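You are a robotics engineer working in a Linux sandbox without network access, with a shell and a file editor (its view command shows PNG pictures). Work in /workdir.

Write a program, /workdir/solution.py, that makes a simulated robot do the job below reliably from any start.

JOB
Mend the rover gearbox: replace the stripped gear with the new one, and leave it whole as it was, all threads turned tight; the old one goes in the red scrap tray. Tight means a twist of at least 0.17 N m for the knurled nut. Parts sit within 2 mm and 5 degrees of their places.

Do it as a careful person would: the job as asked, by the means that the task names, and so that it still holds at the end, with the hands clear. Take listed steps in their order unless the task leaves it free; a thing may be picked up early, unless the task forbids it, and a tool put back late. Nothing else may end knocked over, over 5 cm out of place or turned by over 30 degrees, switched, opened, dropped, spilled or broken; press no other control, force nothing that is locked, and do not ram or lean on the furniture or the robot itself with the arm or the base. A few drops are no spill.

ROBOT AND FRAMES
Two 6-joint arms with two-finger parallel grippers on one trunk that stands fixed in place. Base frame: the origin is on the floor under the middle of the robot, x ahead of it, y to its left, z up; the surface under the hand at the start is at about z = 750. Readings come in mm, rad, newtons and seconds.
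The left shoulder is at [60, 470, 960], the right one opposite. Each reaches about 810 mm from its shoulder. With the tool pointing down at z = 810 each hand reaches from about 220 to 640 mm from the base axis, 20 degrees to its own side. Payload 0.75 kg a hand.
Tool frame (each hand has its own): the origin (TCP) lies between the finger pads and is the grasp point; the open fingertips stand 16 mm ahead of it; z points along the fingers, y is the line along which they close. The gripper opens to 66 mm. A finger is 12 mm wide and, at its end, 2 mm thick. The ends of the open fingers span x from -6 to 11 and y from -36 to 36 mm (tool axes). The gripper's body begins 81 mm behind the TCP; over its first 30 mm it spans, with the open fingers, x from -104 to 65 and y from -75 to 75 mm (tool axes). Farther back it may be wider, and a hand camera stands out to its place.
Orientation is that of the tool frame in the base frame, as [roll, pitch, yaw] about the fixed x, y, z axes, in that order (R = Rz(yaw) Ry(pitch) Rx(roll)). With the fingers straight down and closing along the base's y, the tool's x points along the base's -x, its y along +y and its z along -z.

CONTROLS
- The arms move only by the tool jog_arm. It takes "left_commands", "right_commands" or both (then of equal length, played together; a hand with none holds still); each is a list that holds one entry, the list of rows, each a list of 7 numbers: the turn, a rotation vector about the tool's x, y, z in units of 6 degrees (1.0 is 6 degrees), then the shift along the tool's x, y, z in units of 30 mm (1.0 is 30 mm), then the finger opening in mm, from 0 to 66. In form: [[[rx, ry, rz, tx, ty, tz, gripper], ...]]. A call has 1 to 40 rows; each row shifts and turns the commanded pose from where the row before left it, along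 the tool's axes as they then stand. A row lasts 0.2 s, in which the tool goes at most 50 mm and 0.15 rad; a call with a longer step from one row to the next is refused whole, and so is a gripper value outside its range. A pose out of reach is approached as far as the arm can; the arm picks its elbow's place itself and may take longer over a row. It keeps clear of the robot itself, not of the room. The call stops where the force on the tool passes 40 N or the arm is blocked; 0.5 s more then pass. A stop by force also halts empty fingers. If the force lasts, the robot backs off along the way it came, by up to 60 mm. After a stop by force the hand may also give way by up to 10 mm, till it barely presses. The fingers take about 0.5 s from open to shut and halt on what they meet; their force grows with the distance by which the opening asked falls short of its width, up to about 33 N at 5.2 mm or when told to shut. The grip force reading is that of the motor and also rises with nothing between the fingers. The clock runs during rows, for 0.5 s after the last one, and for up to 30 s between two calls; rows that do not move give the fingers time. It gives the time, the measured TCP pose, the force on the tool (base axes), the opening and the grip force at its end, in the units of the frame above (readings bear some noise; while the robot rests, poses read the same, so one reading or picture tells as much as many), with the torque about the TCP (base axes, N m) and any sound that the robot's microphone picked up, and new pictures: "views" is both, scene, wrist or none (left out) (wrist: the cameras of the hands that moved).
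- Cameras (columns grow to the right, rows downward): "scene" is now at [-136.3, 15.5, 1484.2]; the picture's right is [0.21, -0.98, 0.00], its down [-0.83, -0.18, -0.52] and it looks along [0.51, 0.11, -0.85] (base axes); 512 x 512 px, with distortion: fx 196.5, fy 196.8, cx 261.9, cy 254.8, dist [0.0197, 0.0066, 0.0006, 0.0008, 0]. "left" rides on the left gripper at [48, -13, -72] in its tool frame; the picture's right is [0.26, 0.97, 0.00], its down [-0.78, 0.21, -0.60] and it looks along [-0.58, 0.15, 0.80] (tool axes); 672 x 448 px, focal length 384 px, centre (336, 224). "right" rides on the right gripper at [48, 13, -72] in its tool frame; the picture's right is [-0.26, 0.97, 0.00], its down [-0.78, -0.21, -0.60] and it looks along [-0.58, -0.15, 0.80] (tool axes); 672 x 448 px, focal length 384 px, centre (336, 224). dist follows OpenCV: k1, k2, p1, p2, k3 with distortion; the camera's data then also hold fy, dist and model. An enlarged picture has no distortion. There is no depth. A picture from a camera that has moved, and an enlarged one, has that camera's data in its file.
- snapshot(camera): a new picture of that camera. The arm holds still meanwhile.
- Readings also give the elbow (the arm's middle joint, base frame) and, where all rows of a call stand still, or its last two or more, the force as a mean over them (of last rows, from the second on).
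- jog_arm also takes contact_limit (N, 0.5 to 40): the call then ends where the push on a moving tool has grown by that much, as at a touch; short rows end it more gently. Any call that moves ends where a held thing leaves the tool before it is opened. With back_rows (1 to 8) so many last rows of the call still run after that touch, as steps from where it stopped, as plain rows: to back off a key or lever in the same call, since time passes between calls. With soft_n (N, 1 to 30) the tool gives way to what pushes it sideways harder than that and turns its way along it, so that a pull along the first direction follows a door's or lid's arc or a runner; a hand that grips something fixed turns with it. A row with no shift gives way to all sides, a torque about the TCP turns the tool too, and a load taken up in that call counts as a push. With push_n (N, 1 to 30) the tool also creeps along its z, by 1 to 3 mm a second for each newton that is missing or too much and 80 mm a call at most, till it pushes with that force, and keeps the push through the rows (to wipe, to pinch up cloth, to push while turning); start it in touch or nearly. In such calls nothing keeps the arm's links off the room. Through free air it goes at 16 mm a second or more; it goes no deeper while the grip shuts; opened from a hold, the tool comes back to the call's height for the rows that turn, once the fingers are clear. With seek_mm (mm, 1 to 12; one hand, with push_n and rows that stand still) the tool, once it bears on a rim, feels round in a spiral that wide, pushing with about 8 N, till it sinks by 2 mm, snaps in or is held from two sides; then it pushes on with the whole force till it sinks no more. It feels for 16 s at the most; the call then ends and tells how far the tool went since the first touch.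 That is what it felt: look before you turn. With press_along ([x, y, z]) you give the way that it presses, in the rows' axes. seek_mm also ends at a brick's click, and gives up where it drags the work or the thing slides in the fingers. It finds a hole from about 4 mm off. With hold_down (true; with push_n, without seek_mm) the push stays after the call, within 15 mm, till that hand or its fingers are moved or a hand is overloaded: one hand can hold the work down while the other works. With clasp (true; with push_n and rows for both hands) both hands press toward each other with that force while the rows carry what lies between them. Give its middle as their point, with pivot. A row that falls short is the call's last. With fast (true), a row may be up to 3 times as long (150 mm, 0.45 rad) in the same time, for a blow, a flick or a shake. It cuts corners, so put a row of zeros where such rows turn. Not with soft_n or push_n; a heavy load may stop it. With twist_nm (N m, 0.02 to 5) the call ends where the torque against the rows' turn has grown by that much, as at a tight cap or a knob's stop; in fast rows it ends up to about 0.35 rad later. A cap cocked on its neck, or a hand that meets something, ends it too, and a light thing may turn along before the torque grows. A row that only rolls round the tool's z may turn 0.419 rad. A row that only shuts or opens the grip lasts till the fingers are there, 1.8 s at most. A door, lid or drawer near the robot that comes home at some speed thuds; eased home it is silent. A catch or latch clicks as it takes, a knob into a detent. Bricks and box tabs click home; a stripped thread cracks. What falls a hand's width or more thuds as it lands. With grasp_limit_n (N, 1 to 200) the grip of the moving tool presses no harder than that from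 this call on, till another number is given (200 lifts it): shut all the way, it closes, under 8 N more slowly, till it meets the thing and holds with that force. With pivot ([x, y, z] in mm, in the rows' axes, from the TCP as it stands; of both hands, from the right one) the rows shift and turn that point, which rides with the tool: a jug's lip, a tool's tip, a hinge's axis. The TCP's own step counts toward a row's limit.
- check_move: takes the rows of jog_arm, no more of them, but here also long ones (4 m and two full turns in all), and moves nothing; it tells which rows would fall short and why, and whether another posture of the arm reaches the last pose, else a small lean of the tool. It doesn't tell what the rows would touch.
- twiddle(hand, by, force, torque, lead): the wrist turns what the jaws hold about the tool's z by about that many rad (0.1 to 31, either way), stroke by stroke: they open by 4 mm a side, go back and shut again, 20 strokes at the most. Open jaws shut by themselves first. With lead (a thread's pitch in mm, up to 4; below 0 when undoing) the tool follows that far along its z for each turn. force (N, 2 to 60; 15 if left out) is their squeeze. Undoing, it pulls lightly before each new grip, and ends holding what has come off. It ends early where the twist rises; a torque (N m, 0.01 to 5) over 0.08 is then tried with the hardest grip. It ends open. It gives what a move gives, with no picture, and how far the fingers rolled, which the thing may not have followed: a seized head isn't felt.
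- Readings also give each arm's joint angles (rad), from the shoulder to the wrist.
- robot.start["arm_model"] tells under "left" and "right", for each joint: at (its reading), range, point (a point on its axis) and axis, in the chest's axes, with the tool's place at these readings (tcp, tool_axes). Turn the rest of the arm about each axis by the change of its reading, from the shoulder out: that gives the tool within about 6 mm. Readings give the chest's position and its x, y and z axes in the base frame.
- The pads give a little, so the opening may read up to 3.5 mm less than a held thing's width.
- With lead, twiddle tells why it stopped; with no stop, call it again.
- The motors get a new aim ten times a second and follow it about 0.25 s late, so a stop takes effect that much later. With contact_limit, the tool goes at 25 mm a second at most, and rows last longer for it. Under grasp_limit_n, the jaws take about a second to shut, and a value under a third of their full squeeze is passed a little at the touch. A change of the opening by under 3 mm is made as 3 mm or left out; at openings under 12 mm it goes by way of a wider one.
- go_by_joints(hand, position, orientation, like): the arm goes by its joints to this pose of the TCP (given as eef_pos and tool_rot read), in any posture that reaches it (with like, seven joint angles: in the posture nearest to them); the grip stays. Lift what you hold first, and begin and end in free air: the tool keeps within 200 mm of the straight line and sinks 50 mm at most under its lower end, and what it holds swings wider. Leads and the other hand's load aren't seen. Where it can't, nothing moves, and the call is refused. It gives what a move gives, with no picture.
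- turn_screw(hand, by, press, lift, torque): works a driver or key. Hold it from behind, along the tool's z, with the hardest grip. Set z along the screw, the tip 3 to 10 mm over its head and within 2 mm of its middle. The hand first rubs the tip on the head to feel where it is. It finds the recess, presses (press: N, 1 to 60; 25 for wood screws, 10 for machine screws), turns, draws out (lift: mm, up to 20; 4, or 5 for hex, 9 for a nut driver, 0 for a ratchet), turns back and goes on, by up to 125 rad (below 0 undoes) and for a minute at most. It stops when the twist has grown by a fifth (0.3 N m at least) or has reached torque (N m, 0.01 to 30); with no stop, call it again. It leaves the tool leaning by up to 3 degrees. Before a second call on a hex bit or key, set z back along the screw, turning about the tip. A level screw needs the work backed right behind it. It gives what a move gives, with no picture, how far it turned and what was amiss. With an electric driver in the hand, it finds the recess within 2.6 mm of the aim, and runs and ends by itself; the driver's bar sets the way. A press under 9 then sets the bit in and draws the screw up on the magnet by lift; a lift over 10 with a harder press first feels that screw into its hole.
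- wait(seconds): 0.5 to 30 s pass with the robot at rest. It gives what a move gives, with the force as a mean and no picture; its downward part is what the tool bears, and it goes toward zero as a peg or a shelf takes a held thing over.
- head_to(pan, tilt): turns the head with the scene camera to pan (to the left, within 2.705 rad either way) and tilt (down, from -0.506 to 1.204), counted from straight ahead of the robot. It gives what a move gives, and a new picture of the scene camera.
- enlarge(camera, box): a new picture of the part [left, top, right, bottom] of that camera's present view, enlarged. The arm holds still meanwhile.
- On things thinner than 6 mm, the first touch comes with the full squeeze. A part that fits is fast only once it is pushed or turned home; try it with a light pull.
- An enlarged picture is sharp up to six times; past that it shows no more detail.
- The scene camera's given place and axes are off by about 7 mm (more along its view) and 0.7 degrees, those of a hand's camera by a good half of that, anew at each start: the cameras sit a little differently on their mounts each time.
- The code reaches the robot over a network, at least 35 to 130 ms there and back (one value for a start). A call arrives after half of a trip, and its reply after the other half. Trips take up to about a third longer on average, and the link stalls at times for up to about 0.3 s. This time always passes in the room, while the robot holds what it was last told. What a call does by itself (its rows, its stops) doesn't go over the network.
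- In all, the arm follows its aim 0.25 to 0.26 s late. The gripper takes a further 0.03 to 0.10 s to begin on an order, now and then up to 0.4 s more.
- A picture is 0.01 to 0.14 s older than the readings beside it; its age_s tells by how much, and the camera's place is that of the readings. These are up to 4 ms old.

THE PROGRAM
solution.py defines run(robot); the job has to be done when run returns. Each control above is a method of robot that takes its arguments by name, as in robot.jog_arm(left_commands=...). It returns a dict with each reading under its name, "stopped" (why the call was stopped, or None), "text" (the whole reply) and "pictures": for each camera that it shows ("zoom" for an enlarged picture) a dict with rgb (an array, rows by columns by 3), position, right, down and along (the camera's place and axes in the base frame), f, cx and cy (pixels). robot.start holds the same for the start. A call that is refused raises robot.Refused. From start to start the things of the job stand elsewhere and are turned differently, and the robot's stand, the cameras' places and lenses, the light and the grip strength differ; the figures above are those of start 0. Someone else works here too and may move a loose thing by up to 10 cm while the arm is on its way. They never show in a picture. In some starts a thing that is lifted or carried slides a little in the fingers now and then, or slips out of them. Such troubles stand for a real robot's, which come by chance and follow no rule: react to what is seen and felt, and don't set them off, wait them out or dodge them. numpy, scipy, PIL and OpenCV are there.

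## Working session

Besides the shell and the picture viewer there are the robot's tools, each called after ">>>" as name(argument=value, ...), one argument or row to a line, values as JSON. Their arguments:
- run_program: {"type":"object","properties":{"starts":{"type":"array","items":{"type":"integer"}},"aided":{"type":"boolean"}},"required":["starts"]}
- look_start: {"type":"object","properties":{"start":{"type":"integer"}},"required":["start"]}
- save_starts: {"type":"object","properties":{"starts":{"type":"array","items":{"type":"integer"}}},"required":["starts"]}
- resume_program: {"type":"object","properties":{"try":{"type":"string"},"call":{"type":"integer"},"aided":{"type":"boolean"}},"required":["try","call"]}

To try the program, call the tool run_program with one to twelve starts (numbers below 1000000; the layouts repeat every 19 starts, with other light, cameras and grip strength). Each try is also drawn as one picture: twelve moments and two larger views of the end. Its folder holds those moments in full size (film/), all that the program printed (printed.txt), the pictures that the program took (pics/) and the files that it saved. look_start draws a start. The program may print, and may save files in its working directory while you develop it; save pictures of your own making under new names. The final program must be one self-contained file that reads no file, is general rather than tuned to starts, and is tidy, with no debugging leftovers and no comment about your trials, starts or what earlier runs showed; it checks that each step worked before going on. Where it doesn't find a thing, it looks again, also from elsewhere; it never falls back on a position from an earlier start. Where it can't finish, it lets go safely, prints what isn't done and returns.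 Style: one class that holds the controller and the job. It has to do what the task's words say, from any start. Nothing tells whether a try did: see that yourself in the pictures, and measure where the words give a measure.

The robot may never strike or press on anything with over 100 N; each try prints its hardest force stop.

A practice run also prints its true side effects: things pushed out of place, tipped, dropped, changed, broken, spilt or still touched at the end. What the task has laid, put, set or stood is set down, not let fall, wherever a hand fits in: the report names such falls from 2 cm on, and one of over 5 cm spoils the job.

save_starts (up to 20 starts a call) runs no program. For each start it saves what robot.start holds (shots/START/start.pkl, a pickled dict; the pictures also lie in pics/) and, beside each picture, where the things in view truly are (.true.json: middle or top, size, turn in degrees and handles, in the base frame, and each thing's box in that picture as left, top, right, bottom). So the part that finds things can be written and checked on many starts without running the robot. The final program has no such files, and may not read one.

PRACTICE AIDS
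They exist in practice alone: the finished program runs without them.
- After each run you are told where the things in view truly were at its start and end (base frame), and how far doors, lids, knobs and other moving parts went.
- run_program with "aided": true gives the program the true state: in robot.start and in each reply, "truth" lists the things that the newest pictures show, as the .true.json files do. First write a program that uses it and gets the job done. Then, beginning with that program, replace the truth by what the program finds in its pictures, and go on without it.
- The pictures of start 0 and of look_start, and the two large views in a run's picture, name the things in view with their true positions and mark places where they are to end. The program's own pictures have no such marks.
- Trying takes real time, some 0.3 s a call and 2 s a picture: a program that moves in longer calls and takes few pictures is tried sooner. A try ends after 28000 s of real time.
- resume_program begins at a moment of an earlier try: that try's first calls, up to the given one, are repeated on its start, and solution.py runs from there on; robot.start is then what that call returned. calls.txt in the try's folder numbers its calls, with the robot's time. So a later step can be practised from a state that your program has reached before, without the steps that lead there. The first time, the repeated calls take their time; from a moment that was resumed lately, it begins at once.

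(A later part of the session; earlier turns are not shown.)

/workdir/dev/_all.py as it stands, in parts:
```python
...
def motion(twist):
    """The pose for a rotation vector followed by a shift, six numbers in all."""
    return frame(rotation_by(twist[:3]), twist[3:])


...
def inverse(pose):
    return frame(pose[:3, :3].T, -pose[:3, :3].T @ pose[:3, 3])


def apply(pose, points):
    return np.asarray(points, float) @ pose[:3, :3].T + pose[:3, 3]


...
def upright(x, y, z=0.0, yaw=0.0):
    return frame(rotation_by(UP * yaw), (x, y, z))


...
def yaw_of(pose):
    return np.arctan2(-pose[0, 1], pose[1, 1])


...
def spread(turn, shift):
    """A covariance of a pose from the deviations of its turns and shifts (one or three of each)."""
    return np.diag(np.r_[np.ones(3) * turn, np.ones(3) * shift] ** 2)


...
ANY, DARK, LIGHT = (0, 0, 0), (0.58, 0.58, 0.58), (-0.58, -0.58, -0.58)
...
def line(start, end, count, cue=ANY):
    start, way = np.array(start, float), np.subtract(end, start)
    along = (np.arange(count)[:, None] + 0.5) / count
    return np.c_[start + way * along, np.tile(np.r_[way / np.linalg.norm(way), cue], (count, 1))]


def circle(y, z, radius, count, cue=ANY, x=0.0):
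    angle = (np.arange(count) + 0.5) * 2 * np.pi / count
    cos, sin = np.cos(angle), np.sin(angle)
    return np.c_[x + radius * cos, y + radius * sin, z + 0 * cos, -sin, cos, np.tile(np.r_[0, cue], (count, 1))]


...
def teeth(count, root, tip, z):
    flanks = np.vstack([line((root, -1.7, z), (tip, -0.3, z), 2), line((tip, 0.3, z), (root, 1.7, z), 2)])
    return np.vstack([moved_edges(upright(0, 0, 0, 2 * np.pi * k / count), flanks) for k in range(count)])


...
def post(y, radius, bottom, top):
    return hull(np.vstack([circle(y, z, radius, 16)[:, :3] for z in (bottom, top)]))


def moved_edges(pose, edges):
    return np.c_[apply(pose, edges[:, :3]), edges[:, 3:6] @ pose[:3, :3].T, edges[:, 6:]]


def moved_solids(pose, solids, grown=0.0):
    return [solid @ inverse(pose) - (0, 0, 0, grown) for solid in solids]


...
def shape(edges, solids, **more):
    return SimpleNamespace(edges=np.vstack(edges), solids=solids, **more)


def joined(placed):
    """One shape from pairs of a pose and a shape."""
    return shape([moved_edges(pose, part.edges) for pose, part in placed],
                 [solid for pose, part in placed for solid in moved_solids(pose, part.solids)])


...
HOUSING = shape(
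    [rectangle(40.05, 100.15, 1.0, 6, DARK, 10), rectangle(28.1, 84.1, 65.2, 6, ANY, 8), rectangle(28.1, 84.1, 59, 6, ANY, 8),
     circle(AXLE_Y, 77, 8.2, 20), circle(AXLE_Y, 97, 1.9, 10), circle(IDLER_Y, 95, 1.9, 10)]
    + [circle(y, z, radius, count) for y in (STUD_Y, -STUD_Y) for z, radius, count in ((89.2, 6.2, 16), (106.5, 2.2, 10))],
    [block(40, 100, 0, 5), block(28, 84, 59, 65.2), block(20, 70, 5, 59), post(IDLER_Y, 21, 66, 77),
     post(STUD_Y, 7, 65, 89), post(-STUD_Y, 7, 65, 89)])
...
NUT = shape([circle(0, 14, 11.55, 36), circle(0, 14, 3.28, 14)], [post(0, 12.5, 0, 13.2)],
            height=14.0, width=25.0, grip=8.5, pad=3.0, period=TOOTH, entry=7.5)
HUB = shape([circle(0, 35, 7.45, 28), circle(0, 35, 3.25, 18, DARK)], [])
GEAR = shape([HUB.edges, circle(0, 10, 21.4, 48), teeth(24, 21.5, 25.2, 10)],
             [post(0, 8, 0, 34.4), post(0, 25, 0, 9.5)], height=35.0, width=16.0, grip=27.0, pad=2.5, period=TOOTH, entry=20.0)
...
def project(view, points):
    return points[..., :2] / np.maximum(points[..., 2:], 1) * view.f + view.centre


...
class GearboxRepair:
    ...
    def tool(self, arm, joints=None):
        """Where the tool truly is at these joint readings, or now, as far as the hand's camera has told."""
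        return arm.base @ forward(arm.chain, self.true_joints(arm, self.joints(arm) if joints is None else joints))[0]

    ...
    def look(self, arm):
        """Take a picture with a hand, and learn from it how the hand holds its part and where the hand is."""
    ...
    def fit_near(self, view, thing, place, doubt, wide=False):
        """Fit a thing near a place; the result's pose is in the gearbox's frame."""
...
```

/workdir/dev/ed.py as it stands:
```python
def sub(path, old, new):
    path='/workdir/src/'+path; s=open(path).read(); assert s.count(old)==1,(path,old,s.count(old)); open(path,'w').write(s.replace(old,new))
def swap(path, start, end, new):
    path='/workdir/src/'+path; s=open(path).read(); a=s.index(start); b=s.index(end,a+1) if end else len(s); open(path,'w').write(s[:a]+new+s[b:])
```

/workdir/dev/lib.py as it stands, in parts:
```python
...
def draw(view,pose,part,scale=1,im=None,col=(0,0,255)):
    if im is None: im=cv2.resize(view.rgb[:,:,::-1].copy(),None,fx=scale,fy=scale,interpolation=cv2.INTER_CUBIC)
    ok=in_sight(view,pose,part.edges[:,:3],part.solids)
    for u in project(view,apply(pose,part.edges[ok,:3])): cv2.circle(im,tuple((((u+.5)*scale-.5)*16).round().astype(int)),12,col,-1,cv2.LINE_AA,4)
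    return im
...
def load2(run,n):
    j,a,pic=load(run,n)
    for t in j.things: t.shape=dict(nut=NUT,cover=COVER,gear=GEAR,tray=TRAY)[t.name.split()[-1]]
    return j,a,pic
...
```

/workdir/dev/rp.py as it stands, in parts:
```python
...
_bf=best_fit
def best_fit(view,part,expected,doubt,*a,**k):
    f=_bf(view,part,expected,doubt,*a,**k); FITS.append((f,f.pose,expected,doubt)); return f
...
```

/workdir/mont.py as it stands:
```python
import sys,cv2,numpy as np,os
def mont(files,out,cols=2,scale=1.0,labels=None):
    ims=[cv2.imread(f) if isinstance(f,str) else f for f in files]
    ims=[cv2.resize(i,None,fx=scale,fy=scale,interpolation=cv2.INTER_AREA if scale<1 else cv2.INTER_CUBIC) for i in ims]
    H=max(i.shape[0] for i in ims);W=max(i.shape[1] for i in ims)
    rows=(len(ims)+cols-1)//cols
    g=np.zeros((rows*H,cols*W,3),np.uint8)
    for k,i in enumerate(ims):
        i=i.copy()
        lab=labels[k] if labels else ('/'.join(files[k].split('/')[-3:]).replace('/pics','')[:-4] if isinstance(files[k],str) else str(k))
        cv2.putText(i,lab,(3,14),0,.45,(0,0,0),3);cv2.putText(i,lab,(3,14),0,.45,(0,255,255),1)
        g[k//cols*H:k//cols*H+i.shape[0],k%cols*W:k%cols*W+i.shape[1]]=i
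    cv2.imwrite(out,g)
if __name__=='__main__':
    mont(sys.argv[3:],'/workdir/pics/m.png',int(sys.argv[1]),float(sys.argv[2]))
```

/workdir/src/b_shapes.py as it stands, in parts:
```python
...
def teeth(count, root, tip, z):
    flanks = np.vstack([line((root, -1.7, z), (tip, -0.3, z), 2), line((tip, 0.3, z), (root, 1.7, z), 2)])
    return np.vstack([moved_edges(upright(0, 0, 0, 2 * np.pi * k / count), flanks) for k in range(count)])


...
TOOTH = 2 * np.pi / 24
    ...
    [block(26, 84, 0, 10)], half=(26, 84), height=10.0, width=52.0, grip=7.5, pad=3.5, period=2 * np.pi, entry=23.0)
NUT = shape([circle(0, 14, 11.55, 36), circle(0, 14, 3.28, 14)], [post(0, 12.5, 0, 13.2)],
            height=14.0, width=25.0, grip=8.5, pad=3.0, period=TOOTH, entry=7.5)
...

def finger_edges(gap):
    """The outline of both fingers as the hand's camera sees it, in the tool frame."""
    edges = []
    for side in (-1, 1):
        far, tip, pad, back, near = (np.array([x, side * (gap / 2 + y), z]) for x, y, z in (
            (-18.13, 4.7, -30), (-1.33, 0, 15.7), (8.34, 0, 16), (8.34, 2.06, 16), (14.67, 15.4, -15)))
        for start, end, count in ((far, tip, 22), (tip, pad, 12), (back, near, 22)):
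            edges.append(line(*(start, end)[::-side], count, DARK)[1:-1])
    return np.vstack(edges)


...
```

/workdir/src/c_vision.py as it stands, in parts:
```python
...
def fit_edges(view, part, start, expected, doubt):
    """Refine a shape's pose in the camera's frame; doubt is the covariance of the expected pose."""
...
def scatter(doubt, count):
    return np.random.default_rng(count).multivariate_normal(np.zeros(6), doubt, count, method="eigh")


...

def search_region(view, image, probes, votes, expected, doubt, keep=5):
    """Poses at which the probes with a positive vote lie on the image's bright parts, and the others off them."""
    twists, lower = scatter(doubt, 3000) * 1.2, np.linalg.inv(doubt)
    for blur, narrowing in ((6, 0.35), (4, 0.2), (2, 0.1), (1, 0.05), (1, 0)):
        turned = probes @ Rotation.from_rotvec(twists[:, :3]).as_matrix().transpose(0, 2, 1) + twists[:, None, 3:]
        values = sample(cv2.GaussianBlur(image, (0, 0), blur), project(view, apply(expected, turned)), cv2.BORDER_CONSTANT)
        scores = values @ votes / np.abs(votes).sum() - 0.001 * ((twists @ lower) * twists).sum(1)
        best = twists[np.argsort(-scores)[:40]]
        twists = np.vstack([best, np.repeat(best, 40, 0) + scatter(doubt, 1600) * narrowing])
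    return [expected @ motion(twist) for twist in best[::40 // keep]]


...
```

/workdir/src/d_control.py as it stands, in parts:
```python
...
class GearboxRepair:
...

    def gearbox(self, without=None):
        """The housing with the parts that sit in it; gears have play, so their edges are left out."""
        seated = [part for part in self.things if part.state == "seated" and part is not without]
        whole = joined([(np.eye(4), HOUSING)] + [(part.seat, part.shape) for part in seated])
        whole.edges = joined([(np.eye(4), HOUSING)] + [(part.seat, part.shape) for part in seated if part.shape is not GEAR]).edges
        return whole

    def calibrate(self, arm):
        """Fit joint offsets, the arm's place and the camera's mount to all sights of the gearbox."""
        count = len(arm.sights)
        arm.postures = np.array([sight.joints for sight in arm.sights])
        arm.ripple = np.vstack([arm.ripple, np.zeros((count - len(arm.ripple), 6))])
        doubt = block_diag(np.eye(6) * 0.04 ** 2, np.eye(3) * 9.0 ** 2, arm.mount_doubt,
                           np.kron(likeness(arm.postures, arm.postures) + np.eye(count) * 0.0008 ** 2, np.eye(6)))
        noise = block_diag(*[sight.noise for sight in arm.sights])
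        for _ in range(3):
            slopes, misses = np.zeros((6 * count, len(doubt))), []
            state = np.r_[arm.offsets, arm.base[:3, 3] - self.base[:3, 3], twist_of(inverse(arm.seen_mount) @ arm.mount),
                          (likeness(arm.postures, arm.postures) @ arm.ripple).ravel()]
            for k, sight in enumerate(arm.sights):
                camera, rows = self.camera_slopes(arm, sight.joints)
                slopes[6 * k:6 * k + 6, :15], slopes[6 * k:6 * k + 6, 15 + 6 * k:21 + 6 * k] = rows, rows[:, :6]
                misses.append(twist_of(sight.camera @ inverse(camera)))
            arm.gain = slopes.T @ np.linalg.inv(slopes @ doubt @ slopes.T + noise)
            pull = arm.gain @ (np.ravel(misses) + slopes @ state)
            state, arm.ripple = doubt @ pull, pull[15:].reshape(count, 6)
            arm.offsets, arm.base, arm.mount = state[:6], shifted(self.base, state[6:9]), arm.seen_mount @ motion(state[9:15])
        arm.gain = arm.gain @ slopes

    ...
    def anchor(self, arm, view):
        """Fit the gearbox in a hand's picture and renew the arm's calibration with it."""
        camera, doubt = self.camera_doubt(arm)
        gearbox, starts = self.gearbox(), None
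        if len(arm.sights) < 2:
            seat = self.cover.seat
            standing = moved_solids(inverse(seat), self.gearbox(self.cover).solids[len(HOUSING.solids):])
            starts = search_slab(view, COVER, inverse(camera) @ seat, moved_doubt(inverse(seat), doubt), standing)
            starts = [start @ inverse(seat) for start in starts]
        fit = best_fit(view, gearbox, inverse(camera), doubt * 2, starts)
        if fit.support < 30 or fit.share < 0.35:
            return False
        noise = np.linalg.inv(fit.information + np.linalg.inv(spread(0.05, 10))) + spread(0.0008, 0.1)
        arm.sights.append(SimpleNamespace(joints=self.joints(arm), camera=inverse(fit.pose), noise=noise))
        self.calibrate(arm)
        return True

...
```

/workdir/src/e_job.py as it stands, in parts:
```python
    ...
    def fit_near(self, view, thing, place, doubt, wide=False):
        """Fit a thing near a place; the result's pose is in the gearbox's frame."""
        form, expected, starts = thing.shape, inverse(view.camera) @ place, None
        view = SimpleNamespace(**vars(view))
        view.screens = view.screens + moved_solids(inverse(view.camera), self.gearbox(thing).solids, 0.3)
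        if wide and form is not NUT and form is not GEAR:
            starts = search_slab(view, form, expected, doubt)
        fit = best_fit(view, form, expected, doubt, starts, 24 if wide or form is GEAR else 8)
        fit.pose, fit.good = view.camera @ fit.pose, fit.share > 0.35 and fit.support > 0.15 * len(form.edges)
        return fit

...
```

```bash
cd /workdir/dev; cp -r ../src ../src_old3; python3 - <<'EOF'
from ed import *
swap('c_vision.py','def best_fit','def search_region','''def best_fit(view, part, expected, doubt, starts=(), tries=24):
    """The best of many fits, begun at the given poses, round the expected one, and at last round the best so far.
    A gear's teeth are too much alike to begin with, so its hub is fitted first."""
    middle, near = expected, doubt
    if part is GEAR:
        hub = best_fit(view, HUB, expected, doubt, tries=tries)
        middle, near = hub.pose, np.linalg.inv(np.linalg.inv(doubt) + hub.information / 10)
    fits = [fit_edges(view, part, start, expected, doubt) for start in starts]
    for narrowing in (1, 0.4):
        fits += [fit_edges(view, part, middle @ motion(twist * narrowing), expected, doubt) for twist in [np.zeros(6), *scatter(near, tries)]]
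        best = max(fits, key=lambda fit: fit.merit)
        middle, tries = best.pose, tries // 2
    return best


''')
swap('d_control.py','    def gearbox(','    def calibrate','''    def gearbox(self, without=None):
        """The housing with the parts that are in it. Those that have play only hide what lies behind them."""
        parts = [part for part in self.things if part.state in ("seated", "on pins") and part is not without]
        whole = joined([(np.eye(4), HOUSING)] + [(part.pose, part.shape) for part in parts])
        whole.edges = joined([(np.eye(4), HOUSING)] + [
            (part.seat, HUB if part.shape is GEAR else part.shape) for part in parts if part.state == "seated"]).edges
        return whole

''')
sub('d_control.py','''        gearbox, starts = self.gearbox(), None
        if len(arm.sights) < 2:
''','''        gearbox, starts = self.gearbox(), []
        if self.cover.state == "seated":
''')
sub('d_control.py','best_fit(view, gearbox, inverse(camera), doubt * 2, starts)','best_fit(view, gearbox, inverse(camera), doubt * 2, starts, 40)')
sub('e_job.py','inverse(view.camera) @ place, None','inverse(view.camera) @ place, []')
sub('e_job.py','starts, 24 if wide or form is GEAR else 8)','starts)')
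EOF
export OMP_NUM_THREADS=1 OPENBLAS_NUM_THREADS=1; time python3 rp.py 017_start45 350 | tail -48
```

```text
66l:73/0.49 d[ 0.2 -0.1  0.2] m1 1.0s
81l:48/0.52 d[-2.7  0.3 -1.6] m3 0.8s right nut 0.62 [ 0.4 -0.6 -0.6]
86l:80/0.59 d[-0.7 -0.1  0.2] m1 0.9s right nut 0.60 [ 2.7 -1.2  5.7]
92l:79/0.58 d[0.1 0.1 0.1] m0 0.9s right nut 0.59 [-0.4  0.1 -0.6]
97l:68/0.51 d[-0.1  0.1 -0.1] m2 0.9s right nut 0.57 [ 2.5 -1.3  4.4]
102l:66/0.49 d[ 0.2  0.1 -0.2] m2 0.8s right nut 0.55 [-0.4 -0.1 -0.4]
108l:76/0.56 d[0.1 0.1 0.3] m2 0.8s right nut 0.59 [ 2.2 -1.5  4. ]
113l:79/0.58 d[-0. -0. -0.] m1 0.9s right nut 0.64 [-0.   0.3 -0.7]
115l:78/0.58 d[ 0.1 -0.   0.1] m0 0.9s right nut 0.66 [-0.4  0.4 -1. ]
120l:79/0.58 d[-0.  0. -0.] m0 0.9s right nut 0.61 [-0.1  0.2  0.2]
123l:79/0.58 d[-0.  -0.1  0.1] m1 0.9s right nut 0.70 [ 0.1  0.8 -1.1]
125l:78/0.58 d[-0. -0.  0.] m0 0.9s right nut 0.66 [0.2 0.5 0.1]
131l:37/0.47 d[-0.3 -0.5 -0.9] m5 0.9s
147l:104/0.59 d[ 0.1  0.2 -0.8] m1 0.9s
150l:88/0.56 d[ 0.  -0.3  0.4] m1 0.9s old gear 0.73 [ 0.2 -0.4 -0.6]
157l!17/0.98 d[0. 0. 0.] m0 0.6s
166l:32/0.98 d[1.5 0.6 0.1] m0 0.4s
171l:40/0.42 d[-0.1  0.7 -0.6] m2 0.5s old gear 0.43 [ 0.3 -0.   0.7]
174l:45/0.48 d[-0.4  0.2  1. ] m3 0.5s old gear 0.50 [-0.6  0.5  0.7]
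179l!28/0.58 d[0. 0. 0.] m2 0.8s
181l!15/0.65 d[0. 0. 0.] m1 0.7s
183l!14/0.73 d[0. 0. 0.] m1 0.7s
190l!12/0.64 d[0. 0. 0.] m0 0.4s
192l!27/0.93 d[0. 0. 0.] m1 0.4s
200l!12/0.99 d[0. 0. 0.] m0 0.7s
202l:34/0.44 d[-0.3  0.3  1.1] m4 0.8s
205l:33/0.53 d[ 0.3 -0.   0.3] m1 0.8s
220l:40/0.64 d[-0.1 -0.  -0. ] m0 0.5s new gear 0.40 [0.1 0.5 3.2]
222l:38/0.58 d[ 0.  -0.   0.3] m1 0.5s new gear 0.42 [-0.5  0.6  2.9]
224l:36/0.54 d[0.  0.1 0.2] m1 0.5s new gear 0.45 [0.2 0.2 0.9]
231l:34/0.55 d[ 0.   0.  -0.1] m0 0.8s
233l:37/0.51 d[ 0. -0.  0.] m0 0.8s
236l:32/0.53 d[-0.  -0.1  0. ] m1 0.8s
249l:35/0.52 d[ 0. -0. -0.] m1 0.5s new gear 0.39 [-0.5  0.5  3.3]
251l:31/0.97 d[-0.  -0.2  0. ] m0 0.5s
254l!14/0.97 d[0. 0. 0.] m0 0.4s
259l!14/0.98 d[0. 0. 0.] m0 0.6s
278l!28/0.51 d[0. 0. 0.] m0 0.5s new gear 0.53 [-0.1  0.3  0.6]
291l!26/0.67 d[0. 0. 0.] m1 0.9s
294l!22/0.57 d[0. 0. 0.] m2 0.9s
308l!25/0.53 d[0. 0. 0.] m1 0.8s left nut 0.75 [-0.7  0.6 -1.2]
313l!26/0.54 d[0. 0. 0.] m1 0.8s left nut 0.76 [-0.7 -0.2 -0.3]
319l!24/0.53 d[0. 0. 0.] m1 0.8s left nut 0.78 [-0.2  0.2 -0.2]
324l!23/0.55 d[0. 0. 0.] m2 0.8s left nut 0.74 [-0.6 -0.3  0.3]
329l!24/0.53 d[0. 0. 0.] m1 0.8s left nut 0.73 [-0.5  0.3  0.1]
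335l!25/0.55 d[0. 0. 0.] m1 0.8s left nut 0.68 [-0.8  0.5 -0.2]
347l:57/0.44 d[-0.1 -0.1 -0.1] m1 0.9s left nut 0.80 [-0.6  0.2  0.7]
017_start45 anchored 41 support 3226 rms [0.84 0.57 1.79] max [2.7 1.5 5.7] mean [-0.03  0.14  0.54]
real	1m5.193s
user	1m4.533s
sys	0m0.908s
```

```bash
cd /workdir/dev; cat > zm.py <<'EOF'
# zm.py name run:call ... : zoomed crops round a thing, raw and with the fit
from lib import *
ims=[];lab=[]
for x in sys.argv[2:]:
    r,n=x.split(':'); run=glob.glob('/workdir/runs/*'+r)[0].split('/')[-1]
    j,a,pic=load2(run,int(n)); v=j.look(a); cam=inverse(v.camera)
    t=min([t for t in j.things if sys.argv[1] in t.name and t.state!='lost'],key=lambda t:0 if t is a.held else np.linalg.norm((t.pose-j.tool(a))[:3,3]))
    pose=inverse(a.mount)@t.in_hand if t is a.held else cam@j.fit_near(v,t,t.pose,spread((.01,.01,.1),(3,3,3))).pose
    u=project(v,apply(pose,t.shape.edges[:,:3])); c=(u.min(0)+u.max(0))/2; h=np.ptp(u,axis=0).max()*.7
    S=6; raw=cv2.resize(v.rgb[:,:,::-1].copy(),None,fx=S,fy=S,interpolation=cv2.INTER_CUBIC); im=draw(v,pose,t.shape,S,raw.copy(),(0,0,255))
    M=np.array([[1,0,0],[0,1,0]])*200/(h*S); M[:,2]=200-c*S*200/(h*S)
    ims.append(cv2.warpAffine(im,M,(400,400),flags=cv2.INTER_AREA)); lab.append(x)
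mont(ims,'/workdir/pics/m.png',4,1,lab)
EOF
python3 zm.py nut 017_start45:86 017_start45:97 017_start45:92 017_start45:308 017_start40:91 017_start40:432 017_start38:25 017_start38:467 017_start44:27 017_start44:110 017_start38:339 017_start38:350
```

```text
(no output)
```

View /workdir/pics/m.png

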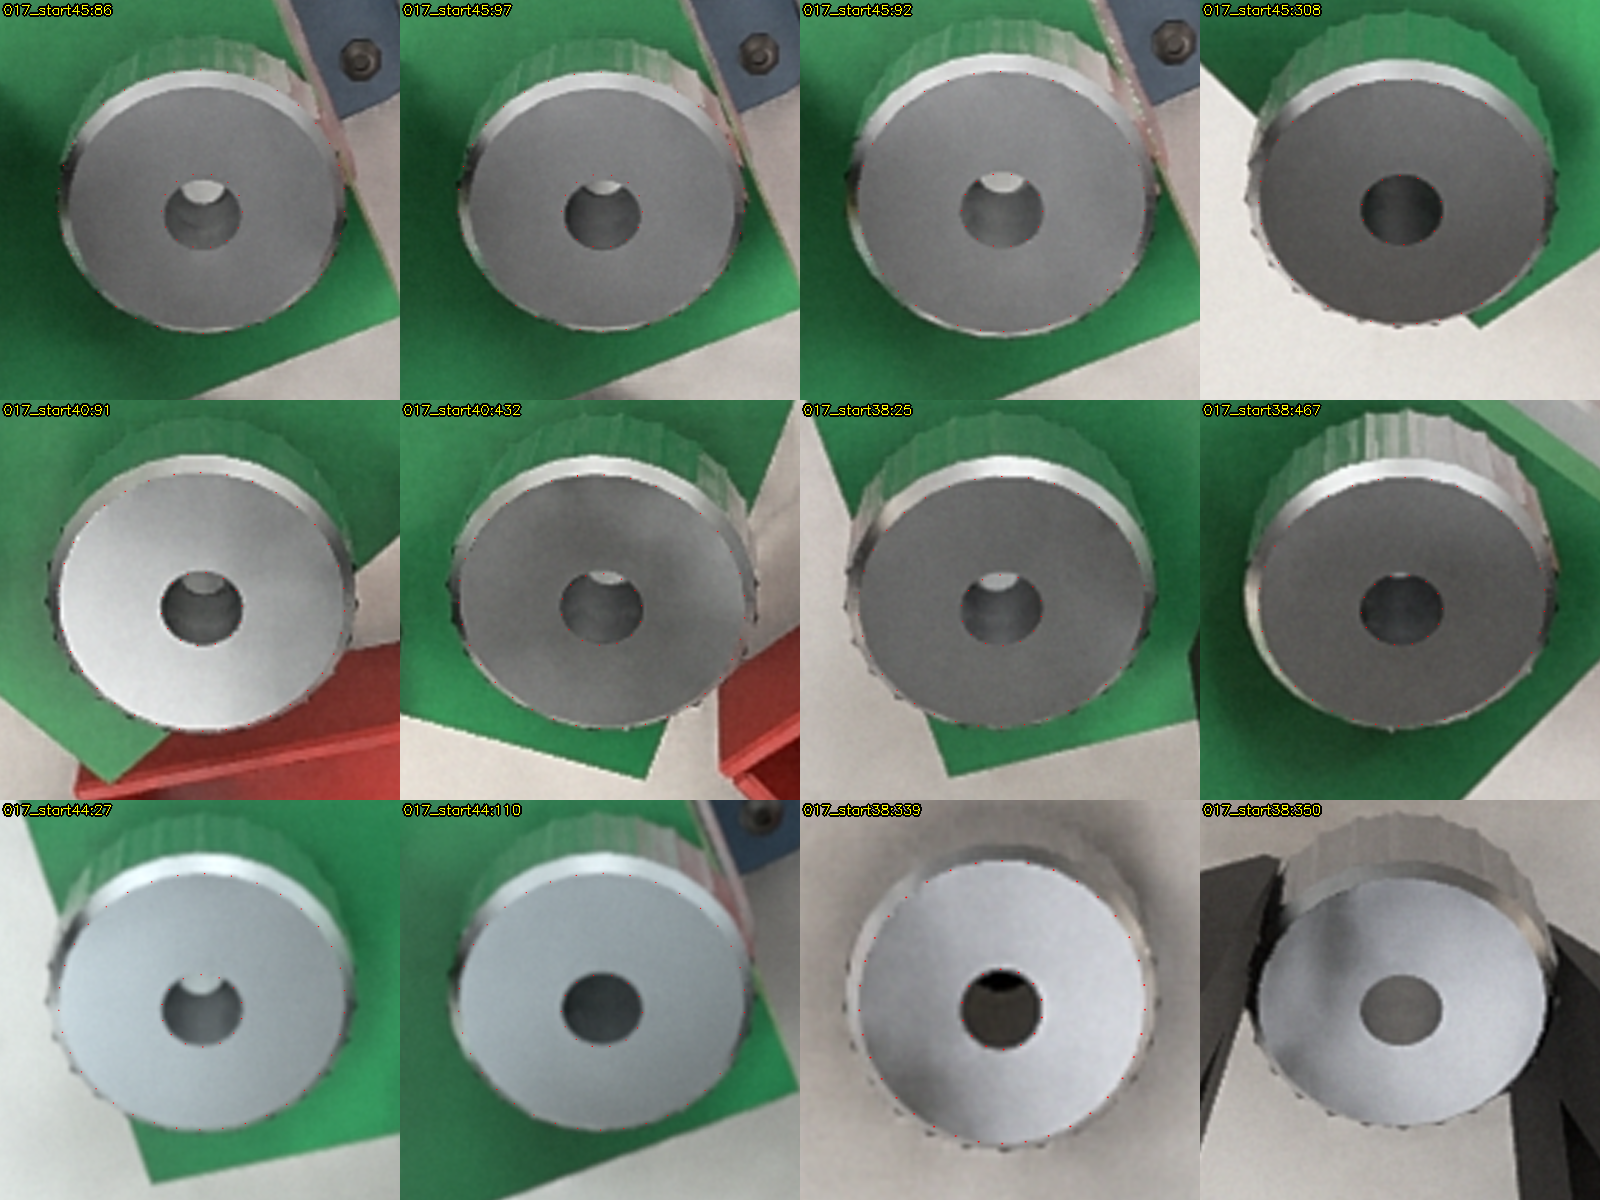

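```bash
cd /workdir/dev; cat > t13.py <<'EOF'
from lib import *
S=[]
for x in '45:92 45:308 45:113 40:91 40:432 38:25 38:467 44:27 44:37 38:339 38:46 40:300 45:49'.split():
    r,n=x.split(':'); j,a,pic=load2('017_start'+r,int(n)); v=j.look(a)
    t=min([t for t in j.nuts],key=lambda t:np.linalg.norm((t.pose-j.tool(a))[:3,3]))
    f=j.fit_near(v,t,t.pose,spread((.01,.01,.1),(1,1,1))); S.append((v,inverse(v.camera)@f.pose))
for z in (12.8,13,13.2,13.4):
    o=[]
    for r in (12.2,12.3,12.4,12.5,12.6):
        sh=shape([NUT.edges[:50],circle(0,z,r,36)],[post(0,12.5,0,12.5)])
        o.append(np.mean([fit_edges(v,sh,p,p,spread((.01,.01,.1),(1,1,1))).support for v,p in S]).round(1))
    print(z,*o)
EOF
export OMP_NUM_THREADS=1 OPENBLAS_NUM_THREADS=1; python3 t13.py; python3 zm.py gear 017_start45:220 017_start45:224 017_start45:249 017_start45:205 017_start44:166 017_start44:168 017_start38:194 017_start38:224 017_start38:227 017_start38:240 017_start40:204 017_start40:230
```

```text
12.8 35.0 37.5 42.6 49.5 52.3
13 35.8 37.3 40.6 46.8 51.8
13.2 36.8 37.1 39.5 44.5 48.5
13.4 37.5 38.5 40.2 42.4 45.2
```

View /workdir/pics/m.png

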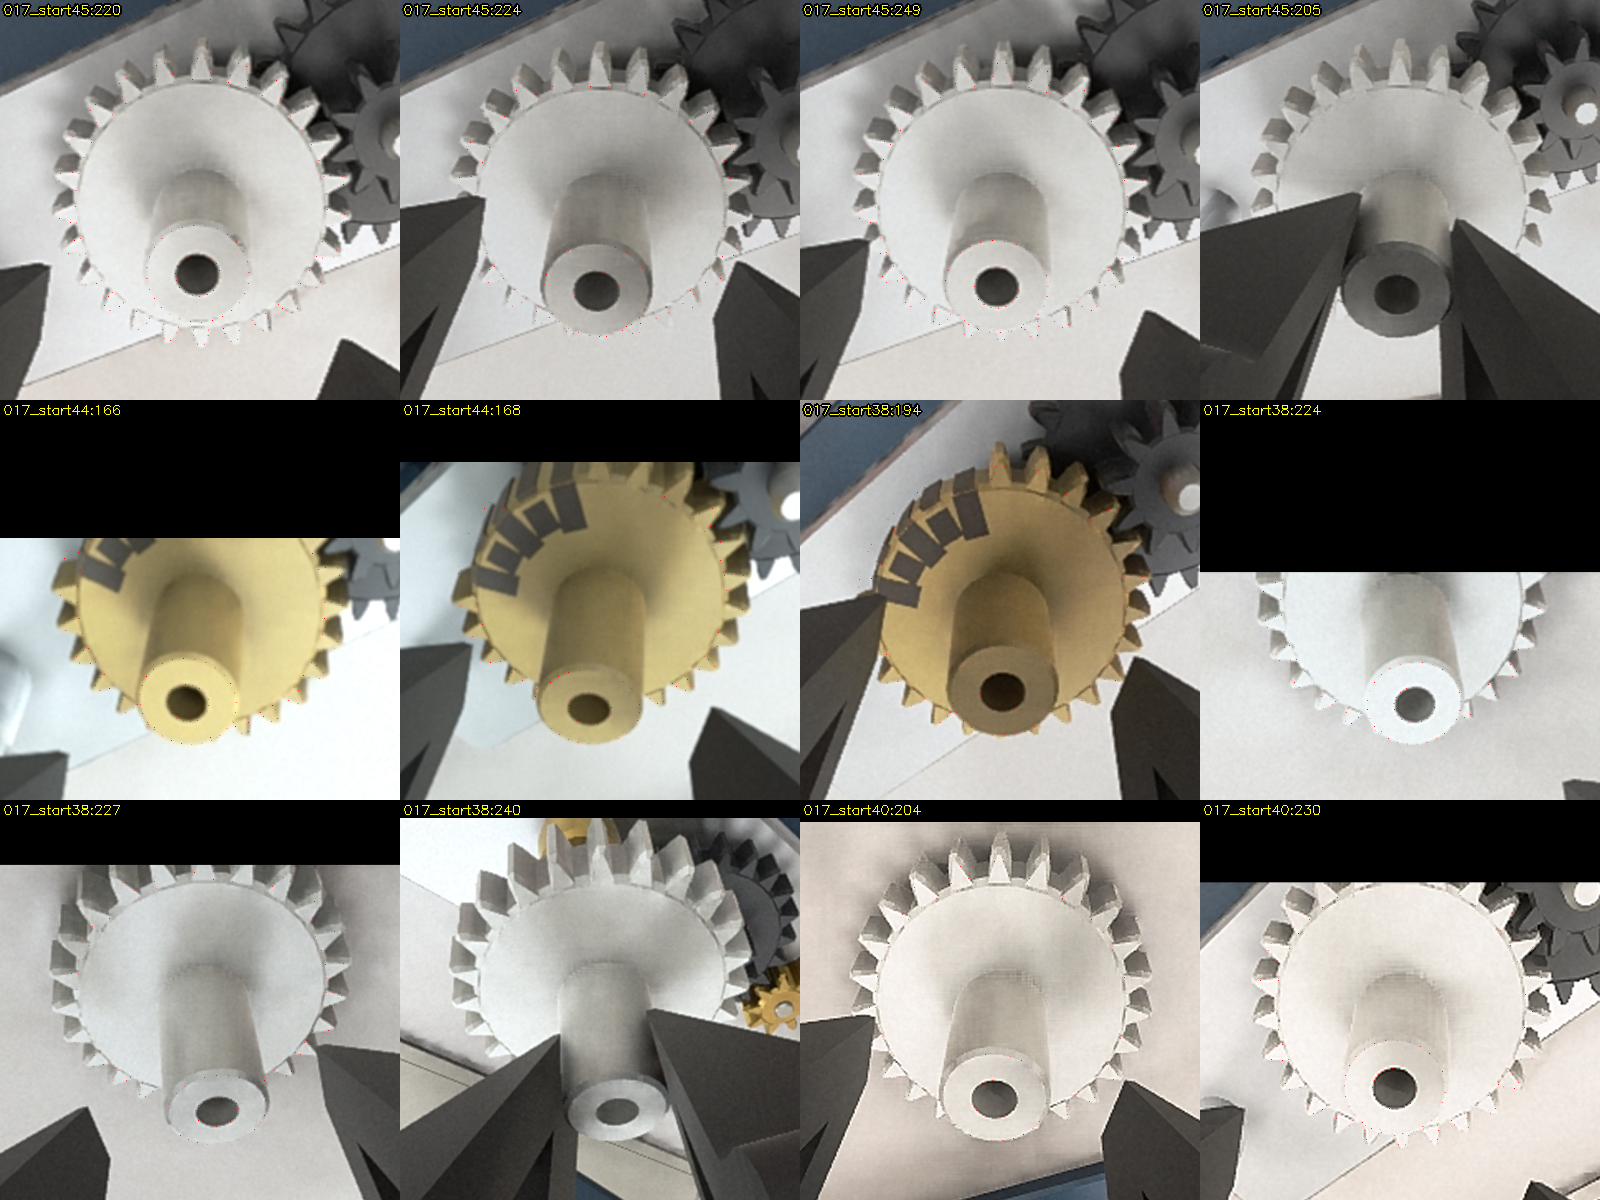

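```bash
cd /workdir/dev; cat >> t13.py <<'EOF'
print()
for z in (12.2,12.5,12.8,13.1):
    o=[]
    for r in (12.5,12.6,12.7,12.8,12.9):
        sh=shape([NUT.edges[:50],circle(0,z,r,36)],[post(0,12.5,0,12.0)])
        o.append(np.mean([fit_edges(v,sh,p,p,spread((.01,.01,.1),(1,1,1))).support for v,p in S]).round(1))
    print(z,*o)
S=[]
for x in '45:171 45:174 45:220 45:224 45:249 44:166 44:168 38:191 38:194 38:253 40:171 40:173 40:230'.split():
    r,n=x.split(':'); j,a,pic=load2('017_start'+r,int(n)); v=j.look(a)
    t=j.old_gear if j.old_gear.state=='seated' else j.new_gear
    f=j.fit_near(v,t,upright(0,-20,77,yaw_of(t.pose)),spread((.005,.005,.1),(1,1,.3)));v.screens+=moved_solids(inverse(v.camera),j.gearbox(t).solids,.3); S.append((v,inverse(v.camera)@f.pose)); print(x,round(f.share,2),f.pose[:3,3].round(1))
D=spread((.005,.005,.1),(.5,.5,.1))
def sc(e): 
    sh=shape(e,GEAR.solids); F=[fit_edges(v,sh,p,p,D) for v,p in S]; return np.mean([f.support for f in F]).round(1)
H=HUB.edges;R=circle(0,10,21.4,48);T=teeth(24,21.5,25.2,10)
print('hub r',[(r,sc([circle(0,35,r,28),H[28:],R,T])) for r in (7.1,7.25,7.45,7.6,7.8,8)])
print('bore',[(r,sc([circle(0,35,r,18,DARK),H[:28],R,T])) for r in (3,3.1,3.25,3.4)])
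print('hub2',[(r,sc([H,circle(0,34.3,r,28),R,T])) for r in (7.9,8,8.1,8.2,8.3,8.5)])
for cue in (ANY,DARK,LIGHT): print('disc',[(r,float(sc([H,circle(0,10,r,48,cue),T]))) for r in (21,21.2,21.4,21.6,21.8,22,22.2)])
for z in (9,9.5,10): print('tip',z,[(r,float(sc([H,R,teeth(24,r-3.7,r,z)]))) for r in (24.8,25.2,25.6,26,26.4)])
EOF
sed -i 's/^for z in (12.8,13,13.2,13.4):/for z in ():/' t13.py
export OMP_NUM_THREADS=1 OPENBLAS_NUM_THREADS=1; python3 t13.py | sed 's/np.float64//g'
```

```text
12.2 44.3 42.0 40.5 40.8 40.6
12.5 50.1 48.0 43.2 41.2 40.8
12.8 49.5 52.3 48.5 42.6 39.9
13.1 45.7 50.4 51.3 46.2 38.3
45:171 0.42 [  0.5 -20.   77.1]
45:174 0.41 [ -0.4 -19.7  77.3]
45:220 0.32 [  1.7 -19.7  77. ]
45:224 0.39 [  0.8 -20.1  77.3]
45:249 0.29 [  0.5 -19.8  77.2]
44:166 0.36 [  0.6 -19.8  77.1]
44:168 0.34 [ -0.1 -19.8  77.1]
38:191 0.38 [  0.8 -19.7  77. ]
38:194 0.44 [  0.8 -19.6  77.1]
38:253 0.51 [ -1.2 -21.5  76.8]
40:171 0.52 [  0.1 -19.9  77. ]
40:173 0.52 [ -0.  -19.7  77.1]
40:230 0.49 [  0.5 -19.4  77. ]
hub r [(7.1, (62.3)), (7.25, (68.1)), (7.45, (69.0)), (7.6, (63.8)), (7.8, (61.0)), (8, (61.8))]
bore [(3, (69.6)), (3.1, (73.6)), (3.25, (69.0)), (3.4, (63.0))]
hub2 [(7.9, (77.0)), (8, (79.9)), (8.1, (80.8)), (8.2, (78.1)), (8.3, (75.2)), (8.5, (71.8))]
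disc [(21, 71.3), (21.2, 67.4), (21.4, 69.0), (21.6, 67.5), (21.8, 68.9), (22, 71.0), (22.2, 72.1)]
disc [(21, 60.7), (21.2, 62.5), (21.4, 65.3), (21.6, 65.0), (21.8, 63.9), (22, 62.1), (22.2, 61.0)]
disc [(21, 70.2), (21.2, 64.6), (21.4, 62.6), (21.6, 62.1), (21.8, 64.2), (22, 67.9), (22.2, 70.3)]
tip 9 [(24.8, 35.8), (25.2, 42.7), (25.6, 48.9), (26, 48.9), (26.4, 46.6)]
tip 9.5 [(24.8, 62.0), (25.2, 71.1), (25.6, 68.0), (26, 60.4), (26.4, 55.3)]
tip 10 [(24.8, 60.6), (25.2, 69.0), (25.6, 65.0), (26, 57.6), (26.4, 54.4)]
```

```bash
cd /workdir/dev; cat > t14.py <<'EOF'
from lib import *
S=[]
for x in '45:171 45:174 45:220 45:224 45:249 44:166 44:168 38:191 38:194 40:171 40:173 40:230'.split():
    r,n=x.split(':'); j,a,pic=load2('017_start'+r,int(n)); v=j.look(a)
    t=j.old_gear if j.old_gear.state=='seated' else j.new_gear
    f=j.fit_near(v,t,upright(0,-20,77,yaw_of(t.pose)),spread((.005,.005,.1),(1,1,2)));v.screens+=moved_solids(inverse(v.camera),j.gearbox(t).solids,.3); S.append([v,inverse(v.camera)@f.pose])
D=spread((.005,.005,.1),(.7,.7,1.5))
def teeth2(root,tip,z,w0,w1):
    flanks = np.vstack([line((root, -w0, z), (tip, -w1, z), 2), line((tip, w1, z), (root, w0, z), 2)])
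    return np.vstack([moved_edges(upright(0, 0, 0, 2 * np.pi * k / 24), flanks) for k in range(24)])
def mk(p): return shape([circle(0,35,p[0],28),circle(0,35,p[1],18,DARK),circle(0,p[2],p[3],28),circle(0,10,p[4],36,LIGHT),circle(0,10,p[5],36,DARK),teeth2(22,p[6],p[7],p[8],p[9])],[post(0,8,0,34),post(0,25,0,9)])
def sc(p,keep=False):
    sh=mk(p); F=[fit_edges(v,sh,q,q,D) for v,q in S]
    if keep:
        for s,f in zip(S,F): s[1]=f.pose
        print([round(float(f.share),2) for f in F],[round(float((v.camera@f.pose)[2,3]),1) for (v,q),f in zip(S,F)])
    return np.mean([f.support for f in F])
p=np.array([7.35,3.1,34.3,8.07,21.05,21.45,25.3,9.7,1.5,.3]);b=sc(p,True)
for st in (.2,.12,.07):
    for i in range(len(p)):
        for sg in (1,-1):
            while True:
                q=p.copy();q[i]+=sg*st;c=sc(q)
                if c>b+.1:p,b=q,c
                else:break
    b=sc(p,True);b=sc(p);print(p.round(2),b)
EOF
export OMP_NUM_THREADS=1 OPENBLAS_NUM_THREADS=1; time python3 t14.py
```

```text
[0.44, 0.49, 0.39, 0.44, 0.37, 0.46, 0.45, 0.4, 0.43, 0.55, 0.54, 0.4] [76.8, 77.5, 79.2, 77.5, 78.2, 77.8, 77.5, 77.4, 76.8, 76.5, 76.9, 76.6]
[0.48, 0.52, 0.45, 0.49, 0.44, 0.46, 0.47, 0.44, 0.46, 0.58, 0.55, 0.44] [76.6, 77.5, 79.0, 77.6, 78.0, 77.5, 77.4, 77.1, 76.7, 76.4, 76.9, 76.5]
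[ 7.35  3.1  34.3   8.07 20.85 21.45 25.1   9.7   1.7   0.3 ] 105.34713365320287
[0.49, 0.51, 0.48, 0.49, 0.46, 0.47, 0.47, 0.46, 0.46, 0.59, 0.55, 0.43] [76.4, 77.5, 78.7, 77.3, 77.7, 77.2, 77.4, 76.7, 76.5, 76.2, 76.9, 76.1]
[ 7.35  3.1  34.3   8.07 20.85 21.57 24.98  9.82  1.7   0.42] 107.08470587815145
[0.5, 0.53, 0.47, 0.5, 0.44, 0.49, 0.5, 0.45, 0.47, 0.59, 0.55, 0.46] [76.4, 77.4, 78.5, 77.2, 77.6, 77.2, 77.5, 76.7, 76.4, 76.2, 76.9, 76.1]
[ 7.35  3.1  34.3   8.07 20.92 21.57 24.77  9.82  1.7   0.42] 108.51021575429422
real	0m20.853s
user	0m20.733s
sys	0m0.112s
```

```bash
cd /workdir/dev; python3 - <<'EOF'
from ed import *
sub('b_shapes.py','line((root, -1.7, z), (tip, -0.3, z), 2), line((tip, 0.3, z), (root, 1.7, z), 2)','line((root, -1.7, z), (tip, -0.4, z), 2), line((tip, 0.4, z), (root, 1.7, z), 2)')
swap('b_shapes.py','NUT = shape','def finger_edges','''NUT = shape([circle(0, 14, 11.55, 36), circle(0, 12.85, 12.6, 36), circle(0, 14, 3.28, 18)], [post(0, 12.5, 0, 12.5)],
            height=14.0, width=25.0, grip=8.5, pad=3.0, period=TOOTH, entry=7.5)
HUB = shape([circle(0, 35, 7.35, 28), circle(0, 34.3, 8.05, 28), circle(0, 35, 3.1, 18, DARK)], [post(0, 8, 0, 34)])
GEAR = shape([HUB.edges, circle(0, 10, 20.9, 36, LIGHT), circle(0, 10, 21.55, 36, DARK), teeth(24, 22, 24.9, 9.8)],
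             [*HUB.solids, post(0, 25, 0, 9.3)], height=35.0, width=16.0, grip=27.0, pad=2.5, period=TOOTH, entry=20.0)


''')
EOF
cd ..; for r in 012_start17 012_start3 013_start3 013_start7 014_start2 015_start3; do echo == $r; grep -n -B3 "left the tool" runs/$r/log.txt | cut -c1-200 | head -8; grep -B3 -A3 "left the tool" runs/$r/trace.txt | cut -c1-160 | head -8; done
```

```text
== 012_start17
chest position: [-0.1, -0.0, 960.1]
chest axes: [[1.0, 0.0, 0.0], [0.0, 1.0, 0.0], [0.0, 0.0, 1.0]]
head pan, tilt: [-0.002, 0.948]
stopped in row 15 (left hand): the held thing left the tool; the commanded pose is now the measured one
--- 64 snapshot {'camera': 'left'}
taken
--- 65 jog_arm {'left_commands': 2}
== 012_start3
chest position: [0.1, -0.2, 960.0]
chest axes: [[1.0, 0.0, 0.0], [0.0, 1.0, 0.0], [0.0, 0.0, 1.0]]
head pan, tilt: [0.002, 0.951]
stopped in row 15 (left hand): the held thing left the tool; the commanded pose is now the measured one
--- 67 snapshot {'camera': 'left'}
taken
--- 68 jog_arm {'left_commands': 2}
== 013_start3
84-49   jog5 l [0.5, 72.2, 123.8] miss [0.1, 0.0, 0.5] [0.2, 0.1, -0.2] tilt [-0.1, 0.2] yaw -39.2 gap 40.4 F [0.0, 0.2, 1.8] -0.04 lag [-1.0, 3.5, -4.8] t 102.9
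85-##   -> approach True
86-50   jog9 l [-1.4, 72.5, 120.6] miss [-1.6, 1.4, -3.5] [0.4, 0.3, 0.8] tilt [-0.3, 0.3] yaw 150.1 gap 35.2 F [-0.4, 0.4, 0.6] 0.09 lag [-1.0, 3.5, -5.3] t 105.3
87:51 jog_arm STOPPED stopped in row 14 (left hand): the held thing left the tool; the commanded pose is now the measured one
chest position: [0.1, -0.2, 960.0]
chest axes: [[1.0, 0.0, 0.0], [0.0, 1.0, 0.0], [0.0, 0.0, 1.0]]
head pan, tilt: [-0.002, 0.949]
stopped in row 14 (left hand): the held thing left the tool; the commanded pose is now the measured one
--- 52 jog_arm {'left_commands': 3}
t: 110.3
left_eef_pos: [396.6, 155.9, 874.5]
== 013_start7
91-56   jog6 l [0.2, 71.8, 122.8] miss [0.2, 0.1, -0.5] [-0.2, -0.3, -0.1] tilt [0.3, -0.2] yaw -37.5 gap 39.8 F [0.6, 0.0, 2.0] 0.02 lag [0.6, 4.9, -5.9] t 118.3
92-##   -> approach True
93-57   jog9 l [-0.7, 73.3, 119.2] miss [-1.0, 1.1, -4.0] [-0.0, -0.1, 0.8] tilt [0.0, 0.1] yaw 150.0 gap 34.7 F [-1.6, 1.7, -0.3] 0.04 lag [0.6, 4.9, -5.4] t 120.9
94:58 jog_arm STOPPED stopped in row 13 (left hand): the held thing left the tool; the commanded pose is now the measured one
chest axes: [[1.0, 0.0, 0.0], [0.0, 1.0, 0.0], [0.0, 0.0, 1.0]]
head pan, tilt: [-0.002, 0.948]
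heard: thud
stopped in row 13 (left hand): the held thing left the tool; the commanded pose is now the measured one
--- 59 jog_arm {'left_commands': 3}
t: 125.9
left_eef_pos: [477.7, 170.7, 872.8]
== 014_start2
106-69  sight r OK 49 0.58 [0.12, -0.06, -0.04] [0.2, 0.6, 1.0] maha 0.6
107-   nut at [-0.12, -72.65, 104.79] tilt [-0.4, 1.4]
108-70   jog5 r [-2.8, -73.3, 114.2] miss [-2.1, -0.9, 0.1] [-0.5, 0.1, 1.6] tilt [4.6, 2.6] yaw -9.4 gap 25.5 F [-2.2, -2.0, 7.1] 0.47 lag [1.5, -3.0, -5.4] t 147.8
109:71 jog_arm STOPPED stopped in row 5 (right hand): the held thing left the tool; the commanded pose is now the measured one
chest position: [-0.2, 0.1, 960.1]
chest axes: [[1.0, 0.0, 0.0001], [0.0, 1.0, 0.0], [-0.0001, 0.0, 1.0]]
head pan, tilt: [0.0, 0.949]
stopped in row 5 (right hand): the held thing left the tool; the commanded pose is now the measured one
== 015_start3
106-## 207 lift ['left', '']
107-208   jog7 l [-5.7, -14.2, 128.9] miss [-7.6, 7.9, -41.2] [3.2, 2.7, 0.7] tilt [1.8, -1.6] yaw -51.3 gap 13.9 F [13.6, -11.6, -19.4] 0.06 lag [-1.1, 3.5, -6.7] t 391.3
108-##   -> lift 12.090672170607036
109:209 jog_arm STOPPED stopped in row 1 (left hand): the held thing left the tool; the commanded pose is now the measured one
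chest position: [-0.1, -0.0, 960.0]
chest axes: [[1.0, 0.0, 0.0], [0.0, 1.0, 0.0], [0.0, 0.0, 1.0]]
head pan, tilt: [0.002, 0.951]
stopped in row 1 (left hand): the held thing left the tool; the commanded pose is now the measured onegrep: runs/012_start17/log.txt: No such file or directory
grep: runs/012_start3/log.txt: No such file or directory
```

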